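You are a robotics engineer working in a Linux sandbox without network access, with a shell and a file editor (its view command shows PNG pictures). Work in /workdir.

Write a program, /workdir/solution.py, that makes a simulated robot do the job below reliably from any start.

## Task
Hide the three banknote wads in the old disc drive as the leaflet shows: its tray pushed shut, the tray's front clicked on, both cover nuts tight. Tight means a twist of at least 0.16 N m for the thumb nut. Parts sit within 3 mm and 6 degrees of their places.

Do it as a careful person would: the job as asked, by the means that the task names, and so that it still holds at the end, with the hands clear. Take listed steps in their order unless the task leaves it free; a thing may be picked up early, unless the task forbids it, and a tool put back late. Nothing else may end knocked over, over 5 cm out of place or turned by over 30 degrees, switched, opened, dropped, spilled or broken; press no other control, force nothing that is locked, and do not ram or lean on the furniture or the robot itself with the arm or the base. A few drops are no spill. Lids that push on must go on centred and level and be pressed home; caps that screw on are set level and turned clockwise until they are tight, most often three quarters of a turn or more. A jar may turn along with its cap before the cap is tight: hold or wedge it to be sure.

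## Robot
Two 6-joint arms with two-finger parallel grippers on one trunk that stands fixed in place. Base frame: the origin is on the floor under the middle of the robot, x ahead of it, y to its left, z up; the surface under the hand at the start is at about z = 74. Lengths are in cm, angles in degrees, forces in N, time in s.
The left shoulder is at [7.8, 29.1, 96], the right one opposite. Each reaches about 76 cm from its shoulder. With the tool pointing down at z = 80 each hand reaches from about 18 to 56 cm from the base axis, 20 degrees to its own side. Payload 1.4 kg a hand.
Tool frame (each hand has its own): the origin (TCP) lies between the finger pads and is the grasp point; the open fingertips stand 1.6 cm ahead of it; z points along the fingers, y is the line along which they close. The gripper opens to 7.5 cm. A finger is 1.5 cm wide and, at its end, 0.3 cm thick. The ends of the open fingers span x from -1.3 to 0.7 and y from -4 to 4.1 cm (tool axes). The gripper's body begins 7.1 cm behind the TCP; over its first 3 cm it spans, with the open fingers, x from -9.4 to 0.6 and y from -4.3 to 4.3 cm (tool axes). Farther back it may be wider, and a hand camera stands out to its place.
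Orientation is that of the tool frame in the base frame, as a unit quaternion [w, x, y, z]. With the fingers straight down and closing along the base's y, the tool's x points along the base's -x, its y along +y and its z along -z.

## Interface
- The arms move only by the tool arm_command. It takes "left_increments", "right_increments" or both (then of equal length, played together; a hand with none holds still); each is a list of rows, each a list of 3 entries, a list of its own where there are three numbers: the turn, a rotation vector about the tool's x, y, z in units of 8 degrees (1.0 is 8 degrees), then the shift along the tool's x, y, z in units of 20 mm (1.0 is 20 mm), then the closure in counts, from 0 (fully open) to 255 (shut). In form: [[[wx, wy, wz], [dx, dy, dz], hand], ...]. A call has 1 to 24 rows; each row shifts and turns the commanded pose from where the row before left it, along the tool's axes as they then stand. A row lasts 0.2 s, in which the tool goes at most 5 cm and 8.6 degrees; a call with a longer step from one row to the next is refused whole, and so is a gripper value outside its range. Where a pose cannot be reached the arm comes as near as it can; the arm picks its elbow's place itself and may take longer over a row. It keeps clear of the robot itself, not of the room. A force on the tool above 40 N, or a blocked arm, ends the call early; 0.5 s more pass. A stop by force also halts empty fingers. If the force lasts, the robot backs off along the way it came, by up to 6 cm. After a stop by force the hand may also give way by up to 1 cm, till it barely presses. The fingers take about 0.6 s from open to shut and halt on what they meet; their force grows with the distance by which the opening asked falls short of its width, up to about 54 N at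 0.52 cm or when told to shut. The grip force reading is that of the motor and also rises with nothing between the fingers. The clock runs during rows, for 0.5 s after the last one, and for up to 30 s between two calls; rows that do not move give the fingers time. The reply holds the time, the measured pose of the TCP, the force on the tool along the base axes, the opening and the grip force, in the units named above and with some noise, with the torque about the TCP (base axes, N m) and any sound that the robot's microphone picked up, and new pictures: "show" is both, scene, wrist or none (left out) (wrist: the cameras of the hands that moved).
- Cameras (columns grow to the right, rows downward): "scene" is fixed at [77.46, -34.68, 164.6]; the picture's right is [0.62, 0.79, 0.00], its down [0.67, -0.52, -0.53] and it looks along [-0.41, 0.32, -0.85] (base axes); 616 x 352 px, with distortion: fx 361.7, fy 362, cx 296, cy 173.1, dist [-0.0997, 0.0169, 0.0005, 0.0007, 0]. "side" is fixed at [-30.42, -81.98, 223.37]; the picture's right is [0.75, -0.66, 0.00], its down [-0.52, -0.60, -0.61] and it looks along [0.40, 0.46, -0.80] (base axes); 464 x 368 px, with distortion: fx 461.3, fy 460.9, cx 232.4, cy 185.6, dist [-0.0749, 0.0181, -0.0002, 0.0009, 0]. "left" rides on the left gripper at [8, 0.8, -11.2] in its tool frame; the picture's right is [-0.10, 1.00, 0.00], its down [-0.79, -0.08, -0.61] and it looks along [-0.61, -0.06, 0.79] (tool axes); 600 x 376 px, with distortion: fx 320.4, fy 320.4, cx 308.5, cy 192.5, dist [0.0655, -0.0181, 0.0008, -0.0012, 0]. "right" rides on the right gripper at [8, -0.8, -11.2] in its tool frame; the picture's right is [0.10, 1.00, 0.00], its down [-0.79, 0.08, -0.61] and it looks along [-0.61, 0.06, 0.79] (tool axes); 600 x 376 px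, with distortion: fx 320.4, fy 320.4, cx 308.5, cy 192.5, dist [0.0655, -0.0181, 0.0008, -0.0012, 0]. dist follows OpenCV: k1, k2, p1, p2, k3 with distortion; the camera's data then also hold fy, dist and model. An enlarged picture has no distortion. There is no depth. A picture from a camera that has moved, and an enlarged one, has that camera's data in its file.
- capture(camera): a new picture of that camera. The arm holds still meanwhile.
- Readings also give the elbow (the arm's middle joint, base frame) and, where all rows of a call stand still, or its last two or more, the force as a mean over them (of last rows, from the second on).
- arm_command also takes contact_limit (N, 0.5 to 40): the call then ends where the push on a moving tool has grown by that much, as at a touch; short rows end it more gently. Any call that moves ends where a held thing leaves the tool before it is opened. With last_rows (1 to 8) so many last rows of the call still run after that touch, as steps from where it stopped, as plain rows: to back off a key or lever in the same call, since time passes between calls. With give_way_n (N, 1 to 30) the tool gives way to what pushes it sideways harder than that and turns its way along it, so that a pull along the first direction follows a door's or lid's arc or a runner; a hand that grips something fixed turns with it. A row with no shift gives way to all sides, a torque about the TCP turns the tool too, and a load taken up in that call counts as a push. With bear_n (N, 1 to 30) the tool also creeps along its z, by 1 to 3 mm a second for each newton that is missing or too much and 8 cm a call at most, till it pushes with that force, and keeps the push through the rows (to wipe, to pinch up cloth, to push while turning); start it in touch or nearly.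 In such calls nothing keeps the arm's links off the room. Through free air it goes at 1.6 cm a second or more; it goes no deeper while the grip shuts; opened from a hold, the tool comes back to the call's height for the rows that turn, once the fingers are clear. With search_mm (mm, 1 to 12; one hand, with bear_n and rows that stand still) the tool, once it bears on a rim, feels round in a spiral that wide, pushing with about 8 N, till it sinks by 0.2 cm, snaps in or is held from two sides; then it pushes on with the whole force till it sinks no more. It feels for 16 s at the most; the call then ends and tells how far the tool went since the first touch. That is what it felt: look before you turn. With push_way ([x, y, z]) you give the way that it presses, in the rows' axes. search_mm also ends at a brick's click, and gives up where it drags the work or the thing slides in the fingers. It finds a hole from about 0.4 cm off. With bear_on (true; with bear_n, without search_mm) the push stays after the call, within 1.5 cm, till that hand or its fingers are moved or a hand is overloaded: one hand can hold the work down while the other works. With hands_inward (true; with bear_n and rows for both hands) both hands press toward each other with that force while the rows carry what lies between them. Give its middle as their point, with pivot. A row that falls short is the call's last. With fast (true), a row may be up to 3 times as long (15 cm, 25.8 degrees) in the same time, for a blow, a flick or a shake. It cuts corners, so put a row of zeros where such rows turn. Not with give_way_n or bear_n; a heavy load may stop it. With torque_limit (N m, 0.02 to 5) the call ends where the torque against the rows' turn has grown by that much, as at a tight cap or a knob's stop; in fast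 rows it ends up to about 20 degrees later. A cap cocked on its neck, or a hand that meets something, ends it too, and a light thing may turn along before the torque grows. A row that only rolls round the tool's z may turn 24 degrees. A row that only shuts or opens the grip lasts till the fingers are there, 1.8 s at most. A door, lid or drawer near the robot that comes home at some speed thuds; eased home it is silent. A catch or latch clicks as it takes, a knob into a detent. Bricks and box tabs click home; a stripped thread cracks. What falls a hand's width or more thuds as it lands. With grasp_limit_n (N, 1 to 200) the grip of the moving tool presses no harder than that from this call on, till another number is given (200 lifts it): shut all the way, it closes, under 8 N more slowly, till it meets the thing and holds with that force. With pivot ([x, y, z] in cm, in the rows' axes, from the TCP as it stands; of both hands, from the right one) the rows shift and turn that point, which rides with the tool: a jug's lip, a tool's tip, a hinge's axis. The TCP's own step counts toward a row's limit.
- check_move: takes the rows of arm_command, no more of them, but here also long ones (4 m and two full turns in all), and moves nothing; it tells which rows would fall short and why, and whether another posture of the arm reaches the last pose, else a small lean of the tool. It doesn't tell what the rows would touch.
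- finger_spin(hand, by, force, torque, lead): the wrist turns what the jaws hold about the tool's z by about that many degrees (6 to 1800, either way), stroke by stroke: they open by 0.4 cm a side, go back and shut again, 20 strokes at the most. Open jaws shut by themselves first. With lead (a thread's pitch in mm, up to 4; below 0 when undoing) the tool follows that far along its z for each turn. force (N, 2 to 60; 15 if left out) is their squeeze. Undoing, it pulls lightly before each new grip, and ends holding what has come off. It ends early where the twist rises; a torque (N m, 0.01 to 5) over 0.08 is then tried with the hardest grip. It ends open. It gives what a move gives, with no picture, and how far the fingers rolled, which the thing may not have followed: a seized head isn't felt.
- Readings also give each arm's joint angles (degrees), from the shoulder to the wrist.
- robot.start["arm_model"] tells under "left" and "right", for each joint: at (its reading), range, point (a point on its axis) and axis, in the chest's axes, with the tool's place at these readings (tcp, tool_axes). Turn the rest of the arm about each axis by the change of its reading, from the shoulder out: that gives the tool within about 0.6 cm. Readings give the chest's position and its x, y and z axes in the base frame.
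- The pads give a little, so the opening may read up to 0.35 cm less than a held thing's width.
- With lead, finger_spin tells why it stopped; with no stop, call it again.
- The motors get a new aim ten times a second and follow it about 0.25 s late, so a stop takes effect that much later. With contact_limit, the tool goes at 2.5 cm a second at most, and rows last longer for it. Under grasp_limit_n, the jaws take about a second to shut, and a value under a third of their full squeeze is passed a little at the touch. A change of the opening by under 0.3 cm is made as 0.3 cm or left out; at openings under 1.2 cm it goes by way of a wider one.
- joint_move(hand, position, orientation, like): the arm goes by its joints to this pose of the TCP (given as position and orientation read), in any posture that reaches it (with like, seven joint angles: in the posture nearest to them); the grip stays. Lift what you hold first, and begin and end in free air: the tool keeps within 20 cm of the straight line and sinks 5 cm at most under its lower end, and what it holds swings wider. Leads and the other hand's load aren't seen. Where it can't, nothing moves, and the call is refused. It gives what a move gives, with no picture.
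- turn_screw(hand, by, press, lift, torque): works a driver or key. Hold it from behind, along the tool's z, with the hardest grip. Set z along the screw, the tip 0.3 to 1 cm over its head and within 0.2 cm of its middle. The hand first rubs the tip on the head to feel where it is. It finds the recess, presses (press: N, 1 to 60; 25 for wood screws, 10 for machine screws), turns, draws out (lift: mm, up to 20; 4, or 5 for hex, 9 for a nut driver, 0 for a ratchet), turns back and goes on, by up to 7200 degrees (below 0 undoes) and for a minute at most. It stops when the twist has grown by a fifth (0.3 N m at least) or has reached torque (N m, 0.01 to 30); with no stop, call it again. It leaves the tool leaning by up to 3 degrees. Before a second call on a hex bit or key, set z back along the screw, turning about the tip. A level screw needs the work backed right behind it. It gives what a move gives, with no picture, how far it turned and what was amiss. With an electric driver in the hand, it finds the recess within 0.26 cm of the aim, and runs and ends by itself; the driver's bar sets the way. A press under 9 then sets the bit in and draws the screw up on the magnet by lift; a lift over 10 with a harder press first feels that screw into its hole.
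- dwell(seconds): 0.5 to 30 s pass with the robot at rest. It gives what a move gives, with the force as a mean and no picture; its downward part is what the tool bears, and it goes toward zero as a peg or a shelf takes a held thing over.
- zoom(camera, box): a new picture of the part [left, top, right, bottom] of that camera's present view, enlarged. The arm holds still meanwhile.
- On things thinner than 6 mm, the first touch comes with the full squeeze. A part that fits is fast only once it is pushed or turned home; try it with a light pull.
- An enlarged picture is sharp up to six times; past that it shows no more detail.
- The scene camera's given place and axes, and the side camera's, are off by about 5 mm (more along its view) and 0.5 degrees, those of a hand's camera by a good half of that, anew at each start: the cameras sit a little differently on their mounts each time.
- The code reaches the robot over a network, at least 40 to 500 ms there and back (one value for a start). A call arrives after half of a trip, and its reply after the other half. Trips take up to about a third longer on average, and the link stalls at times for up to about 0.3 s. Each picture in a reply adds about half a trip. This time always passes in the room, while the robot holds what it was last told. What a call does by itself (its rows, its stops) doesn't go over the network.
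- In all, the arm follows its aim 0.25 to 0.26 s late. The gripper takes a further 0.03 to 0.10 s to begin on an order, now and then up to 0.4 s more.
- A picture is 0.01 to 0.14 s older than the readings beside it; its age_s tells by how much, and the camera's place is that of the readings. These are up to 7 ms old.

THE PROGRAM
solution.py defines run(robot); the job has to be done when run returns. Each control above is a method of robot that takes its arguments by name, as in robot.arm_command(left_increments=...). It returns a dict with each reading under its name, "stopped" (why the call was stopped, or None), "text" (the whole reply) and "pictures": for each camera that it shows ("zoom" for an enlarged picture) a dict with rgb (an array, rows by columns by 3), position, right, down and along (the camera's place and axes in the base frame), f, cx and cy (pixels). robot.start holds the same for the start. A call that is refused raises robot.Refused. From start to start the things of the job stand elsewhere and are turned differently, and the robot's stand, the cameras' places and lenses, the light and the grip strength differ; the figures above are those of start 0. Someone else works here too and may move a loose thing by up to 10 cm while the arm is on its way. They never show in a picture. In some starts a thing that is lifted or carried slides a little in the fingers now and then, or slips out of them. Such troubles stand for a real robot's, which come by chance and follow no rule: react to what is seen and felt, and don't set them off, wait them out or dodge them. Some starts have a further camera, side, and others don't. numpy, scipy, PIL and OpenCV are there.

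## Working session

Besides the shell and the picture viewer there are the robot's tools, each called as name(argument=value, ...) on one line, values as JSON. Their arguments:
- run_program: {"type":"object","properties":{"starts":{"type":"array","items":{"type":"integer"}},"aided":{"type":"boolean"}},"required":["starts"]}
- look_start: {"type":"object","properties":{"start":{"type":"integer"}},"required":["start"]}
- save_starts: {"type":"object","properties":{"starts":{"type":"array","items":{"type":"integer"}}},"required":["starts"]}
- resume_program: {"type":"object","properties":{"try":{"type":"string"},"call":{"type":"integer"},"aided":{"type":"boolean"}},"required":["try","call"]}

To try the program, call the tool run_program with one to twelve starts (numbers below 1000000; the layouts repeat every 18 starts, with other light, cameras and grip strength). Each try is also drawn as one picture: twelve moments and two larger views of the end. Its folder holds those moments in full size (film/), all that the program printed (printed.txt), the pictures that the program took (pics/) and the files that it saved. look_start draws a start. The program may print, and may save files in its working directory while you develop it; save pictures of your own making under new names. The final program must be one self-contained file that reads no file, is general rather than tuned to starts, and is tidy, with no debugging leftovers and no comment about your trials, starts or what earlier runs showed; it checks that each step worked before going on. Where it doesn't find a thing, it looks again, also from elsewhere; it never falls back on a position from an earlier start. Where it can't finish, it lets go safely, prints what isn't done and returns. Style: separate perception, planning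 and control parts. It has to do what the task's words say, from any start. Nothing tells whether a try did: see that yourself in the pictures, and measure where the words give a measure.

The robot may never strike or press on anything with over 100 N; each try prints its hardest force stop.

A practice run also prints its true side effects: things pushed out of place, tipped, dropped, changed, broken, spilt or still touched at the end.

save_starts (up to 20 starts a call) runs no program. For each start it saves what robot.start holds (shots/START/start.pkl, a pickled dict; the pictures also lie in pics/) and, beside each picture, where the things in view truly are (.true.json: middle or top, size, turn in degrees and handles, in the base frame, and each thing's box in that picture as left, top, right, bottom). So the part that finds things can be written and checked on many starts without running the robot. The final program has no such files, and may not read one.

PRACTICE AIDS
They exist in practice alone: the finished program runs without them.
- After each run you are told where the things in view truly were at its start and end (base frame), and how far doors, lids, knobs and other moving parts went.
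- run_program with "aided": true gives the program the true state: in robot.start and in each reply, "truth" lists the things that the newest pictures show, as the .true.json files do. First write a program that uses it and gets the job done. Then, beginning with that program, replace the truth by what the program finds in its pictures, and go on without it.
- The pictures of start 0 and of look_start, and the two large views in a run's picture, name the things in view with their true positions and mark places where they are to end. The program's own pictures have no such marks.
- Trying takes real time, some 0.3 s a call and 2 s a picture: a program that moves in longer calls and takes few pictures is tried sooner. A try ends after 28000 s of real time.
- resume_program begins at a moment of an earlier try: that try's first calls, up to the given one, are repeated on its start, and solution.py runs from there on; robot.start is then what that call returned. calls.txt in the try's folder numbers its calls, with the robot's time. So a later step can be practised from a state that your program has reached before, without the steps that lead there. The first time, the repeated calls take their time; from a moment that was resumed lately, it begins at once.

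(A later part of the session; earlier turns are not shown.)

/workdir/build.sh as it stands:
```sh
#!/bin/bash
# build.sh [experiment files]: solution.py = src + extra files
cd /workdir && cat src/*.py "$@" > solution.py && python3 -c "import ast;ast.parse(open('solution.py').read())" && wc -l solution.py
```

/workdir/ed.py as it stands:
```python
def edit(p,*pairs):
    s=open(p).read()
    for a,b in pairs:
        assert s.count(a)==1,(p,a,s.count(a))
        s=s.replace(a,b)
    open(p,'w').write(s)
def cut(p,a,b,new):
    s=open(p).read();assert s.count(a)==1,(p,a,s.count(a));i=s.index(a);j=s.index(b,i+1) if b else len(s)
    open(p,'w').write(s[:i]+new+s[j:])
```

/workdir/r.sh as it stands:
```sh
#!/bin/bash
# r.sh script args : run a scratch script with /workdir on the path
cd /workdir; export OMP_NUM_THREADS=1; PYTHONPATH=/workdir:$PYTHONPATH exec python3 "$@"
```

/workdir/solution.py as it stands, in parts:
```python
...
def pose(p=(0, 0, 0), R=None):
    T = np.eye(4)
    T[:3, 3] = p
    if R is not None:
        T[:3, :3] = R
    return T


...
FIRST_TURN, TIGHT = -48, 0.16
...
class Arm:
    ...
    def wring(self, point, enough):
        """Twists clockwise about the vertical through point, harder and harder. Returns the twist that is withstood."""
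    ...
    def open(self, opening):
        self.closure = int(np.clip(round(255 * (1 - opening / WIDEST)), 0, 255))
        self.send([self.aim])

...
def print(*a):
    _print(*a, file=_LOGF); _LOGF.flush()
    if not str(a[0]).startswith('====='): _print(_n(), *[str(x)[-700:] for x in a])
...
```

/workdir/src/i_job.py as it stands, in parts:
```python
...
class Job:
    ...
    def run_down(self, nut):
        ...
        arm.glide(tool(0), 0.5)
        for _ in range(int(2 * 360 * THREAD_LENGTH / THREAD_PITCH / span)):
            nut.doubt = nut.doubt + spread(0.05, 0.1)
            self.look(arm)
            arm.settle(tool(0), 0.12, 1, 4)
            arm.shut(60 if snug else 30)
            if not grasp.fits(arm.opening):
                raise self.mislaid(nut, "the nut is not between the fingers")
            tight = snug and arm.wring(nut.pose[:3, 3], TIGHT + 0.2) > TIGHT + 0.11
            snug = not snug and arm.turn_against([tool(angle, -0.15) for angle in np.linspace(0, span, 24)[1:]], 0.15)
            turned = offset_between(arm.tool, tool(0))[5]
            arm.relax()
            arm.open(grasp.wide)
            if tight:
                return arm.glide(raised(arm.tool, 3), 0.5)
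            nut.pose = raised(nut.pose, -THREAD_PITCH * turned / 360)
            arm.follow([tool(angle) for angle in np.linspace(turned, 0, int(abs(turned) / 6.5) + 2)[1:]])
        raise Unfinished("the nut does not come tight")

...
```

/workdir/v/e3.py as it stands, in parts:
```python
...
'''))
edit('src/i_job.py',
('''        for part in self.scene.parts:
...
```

run_program(starts=[162,163,164,165,166,167,168,169,170,171,172,173])

```text
start 162: the program ran to its end; ended at 1417 s after 755 calls; force stops 0; side effects: none; picture: runs/053_start162/film.png
truly, at the start (base frame, cm): green banknote wad middle [30.6, 33.5, 75.3], turned -90.0 degrees; green banknote wad middle [30.6, 24.5, 75.3], turned -90.0 degrees; dummy circuit card middle [47.3, -30.5, 76.1], turned -90.0 degrees; slim banknote wad middle [32.3, -30.0, 75.8], turned -90.0 degrees; drive cover middle [45.3, 28.1, 76.1], turned -90.0 degrees; tray front middle [28.8, 4.8, 75.4], turned 13.0 degrees; thumb nut middle [29.3, -10.5, 75.5], turned -90.0 degrees; thumb nut middle [30.8, -17.9, 75.5], turned 38.0 degrees; old drive tray middle [43.3, -12.8, 78.0], slid to 12.5 (shut 0.0, open 12.5); blue parts board middle [39.8, 0.0, 74.8], turned -90.0 degrees; old disc drive middle [43.3, 3.0, 77.3], turned -90.0 degrees
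truly, at the end (base frame, cm): green banknote wad middle [43.3, 5.6, 75.6], turned -89.0 degrees; green banknote wad middle [43.3, -1.3, 75.6], turned -90.0 degrees; dummy circuit card middle [43.3, 2.5, 76.9], turned -90.0 degrees; slim banknote wad middle [43.2, -0.1, 78.1], turned -90.0 degrees; drive cover middle [43.3, 3.2, 79.1], turned -90.0 degrees; tray front middle [43.2, -7.7, 78.3], turned -90.0 degrees; thumb nut middle [38.1, 11.8, 79.9], turned -78.0 degrees; thumb nut middle [48.5, 11.7, 79.9], turned 146.0 degrees
truly, parts that move: old drive tray slides from 0 (shut) to 125 (open) mm: 125 at the start, -0 to 125 on the way, 0 at the end
321 snap
755 end 755 cpu 112 MB 277

start 163: the program ran to its end; ended at 1431 s after 773 calls; force stops 0; side effects: none; picture: runs/053_start163/film.png
truly, at the start (base frame, cm): green banknote wad middle [25.6, 23.5, 75.3], turned -90.0 degrees; green banknote wad middle [25.6, 14.5, 75.3], turned -90.0 degrees; dummy circuit card middle [42.3, -40.5, 76.1], turned -90.0 degrees; slim banknote wad middle [27.3, -40.0, 75.8], turned -90.0 degrees; drive cover middle [40.3, 18.1, 76.1], turned -90.0 degrees; tray front middle [22.2, -7.7, 75.4], turned 70.0 degrees; thumb nut middle [24.3, -20.5, 75.5], turned -90.0 degrees; thumb nut middle [24.3, -26.5, 75.5], turned -90.0 degrees; old drive tray middle [38.3, -22.8, 78.0], slid to 12.5 (shut 0.0, open 12.5); blue parts board middle [34.8, -10.0, 74.8], turned -90.0 degrees; old disc drive middle [38.3, -7.0, 77.3], turned -90.0 degrees; disc drive leaflet middle [65.4, 1.6, 87.3], turned -90.0 degrees
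truly, at the end (base frame, cm): green banknote wad middle [38.3, -4.4, 75.6], turned -90.0 degrees; green banknote wad middle [38.3, -11.4, 75.6], turned -90.0 degrees; dummy circuit card middle [38.3, -7.7, 76.9], turned -90.0 degrees; slim banknote wad middle [38.2, -10.1, 78.1], turned -90.0 degrees; drive cover middle [38.3, -6.8, 79.1], turned -90.0 degrees; tray front middle [38.3, -17.7, 78.3], turned -90.0 degrees; thumb nut middle [33.2, 1.7, 79.9], turned -132.0 degrees; thumb nut middle [43.6, 1.7, 79.9], turned 65.0 degrees; old drive tray middle [38.3, -10.3, 78.0], slid to 0.0 (shut 0.0, open 12.5); blue parts board middle [34.8, -10.0, 74.8], turned -90.0 degrees; old disc drive middle [38.3, -7.0, 77.3], turned -90.0 degrees
truly, parts that move: old drive tray slides from 0 (shut) to 125 (open) mm: 125 at the start, -0 to 125 on the way, 0 at the end
96 Starting over: stopped in row 14 (right hand): the held thing left the tool; the commanded pose is now the measured one
325 snap
773 end 773 cpu 111 MB 284

start 164: the program ran to its end; ended at 1528 s after 909 calls; force stops 0; side effects: none; picture: runs/053_start164/film.png
truly, at the start (base frame, cm): green banknote wad middle [36.3, 25.0, 75.3], turned -73.0 degrees; green banknote wad middle [34.2, 15.5, 75.3], turned 95.0 degrees; dummy circuit card middle [52.3, -40.5, 76.1], turned -90.0 degrees; slim banknote wad middle [37.3, -40.0, 75.8], turned -90.0 degrees; drive cover middle [50.3, 18.1, 76.1], turned -90.0 degrees; tray front middle [34.2, -7.0, 75.6], turned -180.0 degrees; thumb nut middle [34.3, -20.5, 75.5], turned -90.0 degrees; thumb nut middle [34.3, -26.5, 75.5], turned -90.0 degrees; blue parts board middle [44.8, -10.0, 74.8], turned -90.0 degrees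; old drive tray middle [48.3, -22.8, 78.0], slid to 12.5 (shut 0.0, open 12.5); old disc drive middle [48.3, -7.0, 77.3], turned -90.0 degrees; disc drive leaflet middle [71.8, -13.1, 87.3], turned -91.0 degrees
truly, at the end (base frame, cm): green banknote wad middle [48.4, -4.4, 75.6], turned -90.0 degrees; green banknote wad middle [48.4, -11.4, 75.6], turned -90.0 degrees; dummy circuit card middle [48.4, -7.6, 76.9], turned -90.0 degrees; slim banknote wad middle [48.4, -10.1, 78.1], turned -90.0 degrees; drive cover middle [48.4, -6.9, 79.1], turned -90.0 degrees; tray front middle [48.3, -17.7, 78.3], turned -90.0 degrees; thumb nut middle [53.6, 1.6, 79.9], turned -143.0 degrees; thumb nut middle [43.2, 1.7, 79.9], turned 71.0 degrees; old drive tray middle [48.3, -10.3, 78.0], slid to 0.0 (shut 0.0, open 12.5)
truly, parts that move: old drive tray slides from 0 (shut) to 125 (open) mm: 125 at the start, -0 to 125 on the way, 0 at the end
155 Starting over: stopped in row 11 (right hand): the held thing left the tool; the commanded pose is now the measured one
381 snap
909 end 909 cpu 122 MB 284

start 165: the program ran to its end; ended at 1515 s after 893 calls; force stops 0; side effects: none; picture: runs/053_start165/film.png
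truly, at the start (base frame, cm): green banknote wad middle [36.4, 35.1, 75.3], turned -104.0 degrees; green banknote wad middle [37.0, 24.3, 75.3], turned 171.0 degrees; dummy circuit card middle [52.3, -30.5, 76.1], turned -90.0 degrees; slim banknote wad middle [37.3, -30.0, 75.8], turned -90.0 degrees; drive cover middle [50.3, 28.1, 76.1], turned -90.0 degrees; tray front middle [34.2, 3.0, 75.6], turned 180.0 degrees; thumb nut middle [34.3, -10.5, 75.5], turned -90.0 degrees; thumb nut middle [35.0, -17.3, 75.5], turned 96.0 degrees; old drive tray middle [48.3, -12.8, 78.0], slid to 12.5 (shut 0.0, open 12.5); blue parts board middle [44.8, 0.0, 74.8], turned -90.0 degrees; old disc drive middle [48.3, 3.0, 77.3], turned -90.0 degrees
truly, at the end (base frame, cm): green banknote wad middle [48.4, 5.5, 75.6], turned -90.0 degrees; green banknote wad middle [48.3, -1.5, 75.6], turned -91.0 degrees; dummy circuit card middle [48.4, 2.3, 76.9], turned -90.0 degrees; slim banknote wad middle [48.4, -0.1, 78.1], turned -90.0 degrees; drive cover middle [48.4, 3.1, 79.1], turned -90.0 degrees; tray front middle [48.4, -7.8, 78.3], turned -90.0 degrees; thumb nut middle [43.2, 11.6, 79.9], turned -52.0 degrees; thumb nut middle [53.6, 11.6, 79.9], turned 122.0 degrees
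truly, parts that move: old drive tray slides from 0 (shut) to 125 (open) mm: 125 at the start, -0 to 125 on the way, 0 at the end
121 Starting over: stopped in row 1 (right hand): the held thing left the tool; the commanded pose is now the measured one
228 Starting over: stopped in row 11 (right hand): the held thing left the tool; the commanded pose is now the measured one
371 snap
893 end 893 cpu 135 MB 291

start 166: the program ran to its end; ended at 1466 s after 793 calls; force stops 0; side effects: none; picture: runs/053_start166/film.png
truly, at the start (base frame, cm): green banknote wad middle [40.6, 38.5, 75.3], turned -90.0 degrees; green banknote wad middle [40.0, 31.1, 75.3], turned 83.0 degrees; dummy circuit card middle [57.3, -25.5, 76.1], turned -90.0 degrees; slim banknote wad middle [42.3, -25.0, 75.8], turned -90.0 degrees; drive cover middle [55.3, 33.1, 76.1], turned -90.0 degrees; tray front middle [39.2, 8.0, 75.6], turned 180.0 degrees; thumb nut middle [38.3, -4.0, 75.5], turned 31.0 degrees; thumb nut middle [37.6, -10.7, 75.5], turned -14.0 degrees; old drive tray middle [53.3, -7.8, 78.0], slid to 12.5 (shut 0.0, open 12.5); blue parts board middle [49.8, 5.0, 74.8], turned -90.0 degrees; old disc drive middle [53.3, 8.0, 77.3], turned -90.0 degrees
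truly, at the end (base frame, cm): green banknote wad middle [53.3, 10.7, 75.6], turned -90.0 degrees; green banknote wad middle [53.3, 3.6, 75.6], turned -90.0 degrees; dummy circuit card middle [53.3, 7.4, 76.9], turned -90.0 degrees; slim banknote wad middle [53.2, 5.0, 78.1], turned -90.0 degrees; drive cover middle [53.3, 8.2, 79.1], turned -90.0 degrees; tray front middle [53.3, -2.6, 78.3], turned -90.0 degrees; thumb nut middle [48.1, 16.8, 79.9], turned 70.0 degrees; thumb nut middle [58.5, 16.8, 79.9], turned 55.0 degrees
truly, parts that move: old drive tray slides from 0 (shut) to 125 (open) mm: 125 at the start, -0 to 125 on the way, 0 at the end
300 snap
793 end 793 cpu 128 MB 276

start 167: the program ran to its end; ended at 1646 s after 985 calls; force stops 0; side effects: none; picture: runs/053_start167/film.png
truly, at the start (base frame, cm): green banknote wad middle [40.3, 25.4, 75.3], turned -81.0 degrees; green banknote wad middle [41.5, 12.6, 75.3], turned 144.0 degrees; dummy circuit card middle [57.3, -40.5, 76.1], turned -90.0 degrees; slim banknote wad middle [42.3, -40.0, 75.8], turned -90.0 degrees; drive cover middle [55.3, 18.1, 76.1], turned -90.0 degrees; tray front middle [39.2, -7.0, 75.6], turned 180.0 degrees; thumb nut middle [41.0, -22.5, 75.5], turned 96.0 degrees; thumb nut middle [39.3, -26.5, 75.5], turned -90.0 degrees; blue parts board middle [49.8, -10.0, 74.8], turned -90.0 degrees; old drive tray middle [53.3, -22.8, 78.0], slid to 12.5 (shut 0.0, open 12.5); old disc drive middle [53.3, -7.0, 77.3], turned -90.0 degrees
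truly, at the end (base frame, cm): green banknote wad middle [53.4, -4.3, 75.6], turned -90.0 degrees; green banknote wad middle [53.3, -11.4, 75.6], turned -90.0 degrees; dummy circuit card middle [53.5, -7.6, 76.9], turned -90.0 degrees; slim banknote wad middle [53.4, -10.0, 78.1], turned -91.0 degrees; drive cover middle [53.5, -6.9, 79.1], turned -90.0 degrees; tray front middle [53.4, -17.7, 78.3], turned -90.0 degrees; thumb nut middle [48.2, 1.7, 79.9], turned 47.0 degrees; thumb nut middle [58.6, 1.7, 79.9], turned 7.0 degrees
truly, parts that move: old drive tray slides from 0 (shut) to 125 (open) mm: 125 at the start, -0 to 125 on the way, 0 at the end
392 snap
985 end 985 cpu 127 MB 335

start 168: the program ran to its end; ended at 1471 s after 779 calls; force stops 0; side effects: none; picture: runs/053_start168/film.png
truly, at the start (base frame, cm): green banknote wad middle [34.3, 33.5, 75.3], turned 1.0 degrees; green banknote wad middle [34.4, 22.6, 75.3], turned -128.0 degrees; dummy circuit card middle [52.3, -30.5, 76.1], turned -90.0 degrees; slim banknote wad middle [37.3, -30.0, 75.8], turned -90.0 degrees; drive cover middle [50.3, 28.1, 76.1], turned -90.0 degrees; tray front middle [33.0, 3.0, 75.4], turned 130.0 degrees; thumb nut middle [34.0, -12.5, 75.5], turned -166.0 degrees; thumb nut middle [34.3, -16.5, 75.5], turned -90.0 degrees; old drive tray middle [48.3, -12.8, 78.0], slid to 12.5 (shut 0.0, open 12.5); old disc drive middle [48.3, 3.0, 77.3], turned -90.0 degrees; blue parts board middle [44.8, 0.0, 74.8], turned -90.0 degrees
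truly, at the end (base frame, cm): green banknote wad middle [48.4, 5.6, 75.6], turned -91.0 degrees; green banknote wad middle [48.3, -1.4, 75.6], turned -90.0 degrees; dummy circuit card middle [48.3, 2.4, 76.9], turned -90.0 degrees; slim banknote wad middle [48.3, -0.2, 78.1], turned -90.0 degrees; drive cover middle [48.4, 3.2, 79.1], turned -90.0 degrees; tray front middle [48.3, -7.7, 78.3], turned -90.0 degrees; thumb nut middle [53.6, 11.6, 79.9], turned -91.0 degrees; thumb nut middle [43.2, 11.7, 79.9], turned -117.0 degrees
truly, parts that move: old drive tray slides from 0 (shut) to 125 (open) mm: 125 at the start, -0 to 125 on the way, 0 at the end
321 snap
779 end 779 cpu 117 MB 277

start 169: the program ran to its end; ended at 1231 s after 765 calls; force stops 0; side effects: none; picture: runs/053_start169/film.png
truly, at the start (base frame, cm): green banknote wad middle [30.6, 28.5, 75.3], turned -90.0 degrees; green banknote wad middle [30.6, 19.5, 75.3], turned -90.0 degrees; dummy circuit card middle [47.3, -35.5, 76.1], turned -90.0 degrees; slim banknote wad middle [32.3, -35.0, 75.8], turned -90.0 degrees; drive cover middle [45.3, 23.1, 76.1], turned -90.0 degrees; tray front middle [27.5, -3.4, 75.4], turned -86.0 degrees; thumb nut middle [29.3, -15.5, 75.5], turned -90.0 degrees; thumb nut middle [29.3, -21.5, 75.5], turned -90.0 degrees; blue parts board middle [39.8, -5.0, 74.8], turned -90.0 degrees; old drive tray middle [43.3, -17.8, 78.0], slid to 12.5 (shut 0.0, open 12.5); old disc drive middle [43.3, -2.0, 77.3], turned -90.0 degrees
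truly, at the end (base frame, cm): green banknote wad middle [43.3, 0.8, 75.6], turned -90.0 degrees; green banknote wad middle [43.2, -6.3, 75.6], turned -90.0 degrees; dummy circuit card middle [43.3, -2.5, 76.9], turned -90.0 degrees; slim banknote wad middle [43.3, -5.0, 78.1], turned -90.0 degrees; drive cover middle [43.3, -1.8, 79.1], turned -90.0 degrees; tray front middle [43.3, -12.6, 78.3], turned -90.0 degrees; thumb nut middle [38.1, 6.8, 79.9], turned -77.0 degrees; thumb nut middle [48.5, 6.8, 79.9], turned -137.0 degrees
truly, parts that move: old drive tray slides from 0 (shut) to 125 (open) mm: 125 at the start, -0 to 125 on the way, 0 at the end
314 snap
765 end 765 cpu 120 MB 274

start 170: the program ran to its end; ended at 1340 s after 885 calls; force stops 0; side effects: none; picture: runs/053_start170/film.png
truly, at the start (base frame, cm): green banknote wad middle [36.7, 23.5, 75.3], turned -94.0 degrees; green banknote wad middle [35.6, 14.5, 75.3], turned -90.0 degrees; dummy circuit card middle [52.3, -40.5, 76.1], turned -90.0 degrees; slim banknote wad middle [37.3, -40.0, 75.8], turned -90.0 degrees; drive cover middle [50.3, 18.1, 76.1], turned -90.0 degrees; tray front middle [34.2, -7.0, 75.6], turned 180.0 degrees; thumb nut middle [34.3, -20.5, 75.5], turned -90.0 degrees; thumb nut middle [34.3, -26.5, 75.5], turned -90.0 degrees; blue parts board middle [44.8, -10.0, 74.8], turned -90.0 degrees; old drive tray middle [48.3, -22.8, 78.0], slid to 12.5 (shut 0.0, open 12.5); old disc drive middle [48.3, -7.0, 77.3], turned -90.0 degrees
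truly, at the end (base frame, cm): green banknote wad middle [48.3, -4.4, 75.6], turned -91.0 degrees; green banknote wad middle [48.3, -11.4, 75.6], turned -91.0 degrees; dummy circuit card middle [48.4, -7.5, 76.9], turned -90.0 degrees; slim banknote wad middle [48.3, -10.0, 78.1], turned -91.0 degrees; drive cover middle [48.4, -6.8, 79.1], turned -90.0 degrees; tray front middle [48.3, -17.7, 78.3], turned -90.0 degrees; thumb nut middle [43.2, 1.8, 79.9], turned -102.0 degrees; thumb nut middle [53.6, 1.7, 79.9], turned -151.0 degrees; old drive tray middle [48.3, -10.2, 78.0], slid to 0.0 (shut 0.0, open 12.5)
truly, parts that move: old drive tray slides from 0 (shut) to 125 (open) mm: 125 at the start, -0 to 125 on the way, 0 at the end
341 snap
885 end 885 cpu 119 MB 275

start 171: the program ran to its end; ended at 1371 s after 818 calls; force stops 0; side effects: none; picture: runs/053_start171/film.png
truly, at the start (base frame, cm): green banknote wad middle [35.6, 28.5, 75.3], turned -90.0 degrees; green banknote wad middle [35.6, 19.5, 75.3], turned -90.0 degrees; dummy circuit card middle [52.3, -35.5, 76.1], turned -90.0 degrees; slim banknote wad middle [37.3, -35.0, 75.8], turned -90.0 degrees; drive cover middle [50.3, 23.1, 76.1], turned -90.0 degrees; tray front middle [34.2, -2.0, 75.6], turned -180.0 degrees; thumb nut middle [34.3, -15.5, 75.5], turned -90.0 degrees; thumb nut middle [32.7, -21.1, 75.5], turned -90.0 degrees; old drive tray middle [48.3, -17.8, 78.0], slid to 12.5 (shut 0.0, open 12.5); blue parts board middle [44.8, -5.0, 74.8], turned -90.0 degrees; old disc drive middle [48.3, -2.0, 77.3], turned -90.0 degrees
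truly, at the end (base frame, cm): green banknote wad middle [48.4, 0.6, 75.6], turned -91.0 degrees; green banknote wad middle [48.3, -6.4, 75.6], turned -91.0 degrees; dummy circuit card middle [48.4, -2.5, 76.9], turned -90.0 degrees; slim banknote wad middle [48.3, -5.1, 78.1], turned -90.0 degrees; drive cover middle [48.3, -1.8, 79.1], turned -90.0 degrees; tray front middle [48.3, -12.7, 78.3], turned -90.0 degrees; thumb nut middle [43.1, 6.7, 79.9], turned -166.0 degrees; thumb nut middle [53.5, 6.8, 79.9], turned -139.0 degrees
truly, parts that move: old drive tray slides from 0 (shut) to 125 (open) mm: 125 at the start, -0 to 125 on the way, 0 at the end
317 snap
818 end 818 cpu 126 MB 278

start 172: the program ran to its end; ended at 1652 s after 1060 calls; force stops 0; side effects: none; picture: runs/053_start172/film.png
truly, at the start (base frame, cm): green banknote wad middle [41.3, 22.7, 75.3], turned 77.0 degrees; green banknote wad middle [40.6, 14.5, 75.3], turned -90.0 degrees; dummy circuit card middle [57.3, -40.5, 76.1], turned -90.0 degrees; slim banknote wad middle [42.3, -40.0, 75.8], turned -90.0 degrees; drive cover middle [55.3, 18.1, 76.1], turned -90.0 degrees; tray front middle [40.6, -8.1, 75.4], turned -25.0 degrees; thumb nut middle [40.5, -22.0, 75.5], turned 178.0 degrees; thumb nut middle [39.3, -26.5, 75.5], turned -90.0 degrees; old drive tray middle [53.3, -22.8, 78.0], slid to 12.5 (shut 0.0, open 12.5); blue parts board middle [49.8, -10.0, 74.8], turned -90.0 degrees; old disc drive middle [53.3, -7.0, 77.3], turned -90.0 degrees
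truly, at the end (base frame, cm): green banknote wad middle [53.3, -4.2, 75.6], turned -90.0 degrees; green banknote wad middle [53.3, -11.2, 75.6], turned -90.0 degrees; dummy circuit card middle [53.3, -7.4, 76.9], turned -90.0 degrees; slim banknote wad middle [53.4, -9.9, 78.1], turned -90.0 degrees; drive cover middle [53.3, -6.7, 79.1], turned -90.0 degrees; tray front middle [53.3, -17.6, 78.3], turned -90.0 degrees; thumb nut middle [58.5, 1.8, 79.9], turned 129.0 degrees; thumb nut middle [48.1, 1.9, 79.9], turned 4.0 degrees
truly, parts that move: old drive tray slides from 0 (shut) to 125 (open) mm: 125 at the start, -0 to 125 on the way, 0 at the end
377 snap
1060 end 1060 cpu 126 MB 339

start 173: the program ran to its end; ended at 1358 s after 796 calls; force stops 0; side effects: none; picture: runs/053_start173/film.png
truly, at the start (base frame, cm): green banknote wad middle [28.7, 17.6, 75.3], turned -47.0 degrees; green banknote wad middle [30.6, 9.5, 75.3], turned -90.0 degrees; dummy circuit card middle [47.3, -45.5, 76.1], turned -90.0 degrees; slim banknote wad middle [32.3, -45.0, 75.8], turned -90.0 degrees; drive cover middle [45.3, 13.1, 76.1], turned -90.0 degrees; tray front middle [29.2, -12.0, 75.6], turned -180.0 degrees; thumb nut middle [29.3, -25.5, 75.5], turned -90.0 degrees; thumb nut middle [29.3, -31.5, 75.5], turned -90.0 degrees; old drive tray middle [43.3, -27.8, 78.0], slid to 12.5 (shut 0.0, open 12.5); blue parts board middle [39.8, -15.0, 74.8], turned -90.0 degrees; old disc drive middle [43.3, -12.0, 77.3], turned -90.0 degrees; disc drive leaflet middle [69.9, -15.3, 87.3], turned -80.0 degrees
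truly, at the end (base frame, cm): green banknote wad middle [43.4, -9.4, 75.6], turned -91.0 degrees; green banknote wad middle [43.3, -16.4, 75.6], turned -90.0 degrees; dummy circuit card middle [43.3, -12.5, 76.9], turned -90.0 degrees; slim banknote wad middle [43.3, -15.1, 78.1], turned -90.0 degrees; drive cover middle [43.3, -11.8, 79.1], turned -90.0 degrees; tray front middle [43.3, -22.7, 78.3], turned -90.0 degrees; thumb nut middle [38.2, -3.3, 79.9], turned -136.0 degrees; thumb nut middle [48.6, -3.3, 79.9], turned 39.0 degrees; old drive tray middle [43.3, -15.3, 78.0], slid to 0.0 (shut 0.0, open 12.5); blue parts board middle [39.8, -15.0, 74.8], turned -90.0 degrees; old disc drive middle [43.3, -12.0, 77.3], turned -90.0 degrees
truly, parts that move: old drive tray slides from 0 (shut) to 125 (open) mm: 125 at the start, 0 to 125 on the way, 0 at the end
305 snap
796 end 796 cpu 135 MB 277
```

```bash
cd /workdir; for d in runs/053_*; do echo -n "$d: "; grep "wring" $d/log.txt | awk '{print $(NF-3)}' | tr '\n' ' '; grep -c "Starting over" $d/log.txt; done; cat t_endnuts.py; ./r.sh t_endnuts.py $(ls runs | grep ^053)
```

```text
runs/053_start162: 0.36 0.37 0
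runs/053_start163: 0.37 0.35 1
runs/053_start164: 0.37 0.37 1
runs/053_start165: 0.33 0.36 2
runs/053_start166: 0.37 0.38 0
runs/053_start167: 0.38 0.38 0
runs/053_start168: 0.36 0.19 0.37 0
runs/053_start169: 0.23 0.39 0.39 0
runs/053_start170: 0.38 0.32 0
runs/053_start171: 0.38 0.36 0
runs/053_start172: 0.38 0.39 0
runs/053_start173: 0.35 0.35 0
# crops of both nuts from the last close looks of debug runs
from dev import *
ims=[];names=[]
for run in sys.argv[1:]:
    R=pickle.load(open(f'runs/{run}/rec.pkl','rb'))
    for i in (6,7):
        Ls=[(L,T) for L in R['log'] for k,T,h,m,s in L['notes'] if k==i and not h and T[2,3]>4 and s>22]
        L,T=Ls[-1] if i==7 else [x for x in Ls if x[0]['n']<=R['check'][9]['n']][-1]
        v=View(R['calls'][L['k']][2]['pictures'][L['arm']],L['carrier'],L['mount'])
        x,y=v.pixels(apply(inverse(v.camera),T[:3,3]+(0,0,.8))).astype(int)
        ims.append(cv2.resize(np.pad(overlay(v,[],mask=False),((50,50),(50,50),(0,0)))[y:y+100,x:x+100],None,fx=2.2,fy=2.2,interpolation=cv2.INTER_CUBIC));names.append(f"{run.split('start')[1]} n{i} {L['n']}")
sheet(ims,8,names=names)
```

View /workdir/v/a.png

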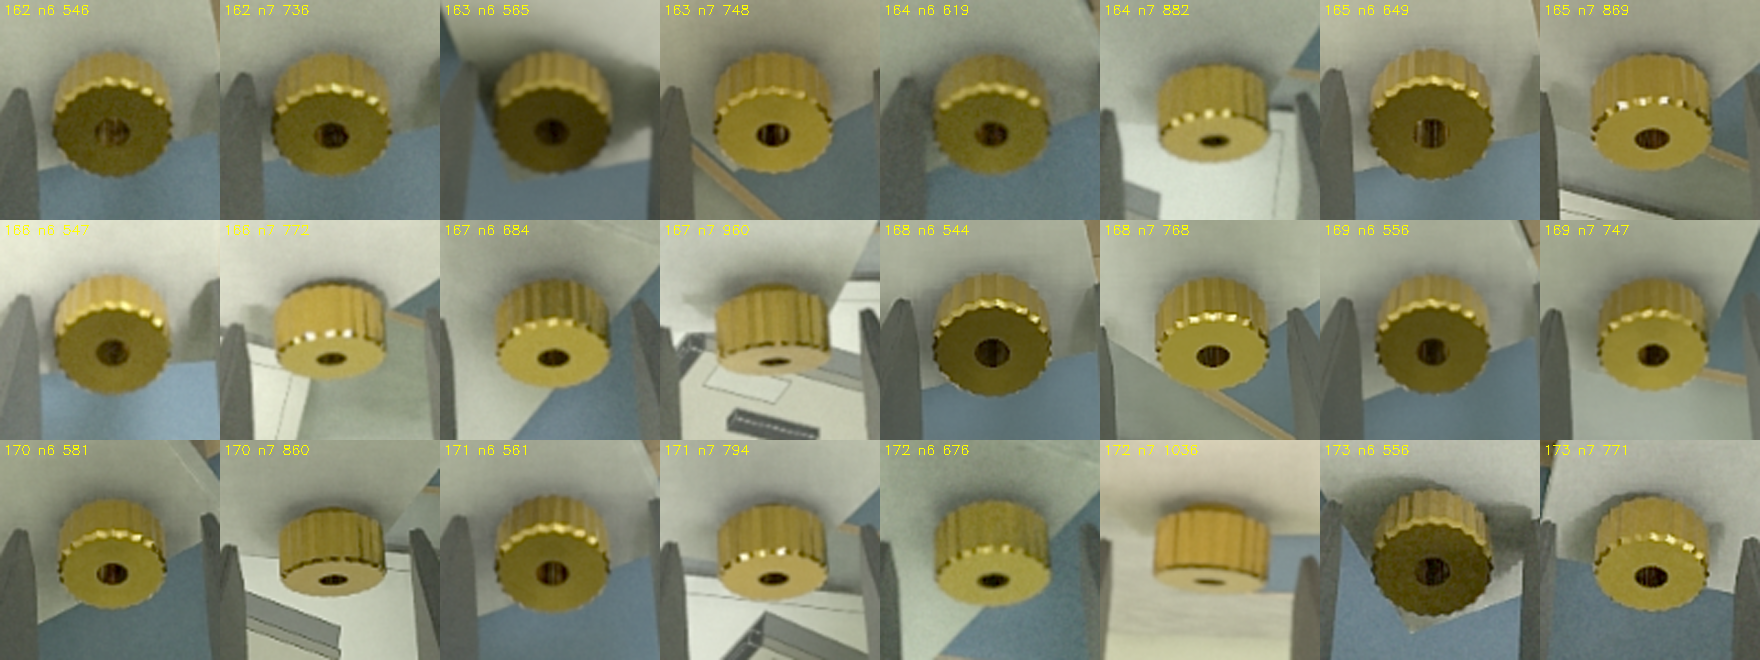

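```bash
cd /workdir && PYTHONPATH=. python3 - <<'E'
from ed import edit
edit('src/i_job.py',('''            tight = snug and arm.wring(nut.pose[:3, 3], TIGHT + 0.2) > TIGHT + 0.11
''','''            twist = arm.wring(nut.pose[:3, 3], TIGHT + 0.2) if snug else 0.0
'''),('''            if tight:
                return arm.glide''','''            if twist > TIGHT + 0.11:
                print(f"The nut is tight: it withstands {twist:.2f} N m.")
                return arm.glide'''))
E
./build.sh && cp -r src old/src_ctx19c && cp solution.py old/solution_ctx19c_plain.py
grep -n "print(\|open(\|pickle\|truth\|^import\|^from" solution.py | grep -v "arm.open\|def open"; echo ---; grep -n "#" solution.py | grep -v "# ====" ; echo ---; grep -n -i "trial\|start [0-9]\|run [0-9]\|debug\|todo" solution.py; echo ---; awk 'length>130' solution.py | wc -l; python3 -m pyflakes solution.py 2>&1 | head
python3 - <<'E'
import ast,re
s=open('/workdir/solution.py').read();t=ast.parse(s)
names=[n.name for n in ast.walk(t) if isinstance(n,(ast.FunctionDef,ast.ClassDef))]
names+=[x.id for n in t.body if isinstance(n,ast.Assign) for g in n.targets for x in ast.walk(g) if isinstance(x,ast.Name)]
print('unused:',[n for n in set(names) if len(re.findall(r'\b'+n+r'\b',s))<2])
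E
```

```text
2412 solution.py
7:import itertools
8:from contextlib import suppress
10:import cv2
11:import numpy as np
12:from scipy.spatial import ConvexHull
13:from scipy.spatial.transform import Rotation
1876:                print(f"Starting over: {mishap}")
2374:                print(f"The nut is tight: it withstands {twist:.2f} N m.")
2400:        print(f"Stopped: {trouble}. Nothing is done.")
2408:        print(f"Stopped: {trouble}. Not done: " + "; ".join(name for name, _ in steps_left))
2412:        print(f"The hands are not clear: {trouble}")
---
17:# Geometry
128:# Models
291:# A finger in tool axes, with y counted outward from its pad: its outline seen from the hand's camera, and
292:# cross sections given as z, front x, back x and thickness.
393:# Perception
1283:# Planning
1288:BLINDING_PITCH = 35  # beyond this lean, a held cover hides the drive from the hand's camera
1596:# Control
1830:# The job
1916:    # Moving and looking
2034:    # Picking and putting
2197:    # The tray and its front
2300:    # The nuts
---
1198:            trial = Body(part.shape, place, part.doubt + part.held_spread(slide), held=True)
1199:            track(self.view, [trial], FIXED, reaches, resting)
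1200:            return trial
1202:        def shift(trial):
1203:            return abs(trial.corners() - part.body().corners()).max()
1205:        def merit(trial):
1206:            return trial.match - 0.12 * shift(trial)
---
2
python3.13: No module named pyflakes
unused: ['run']
```

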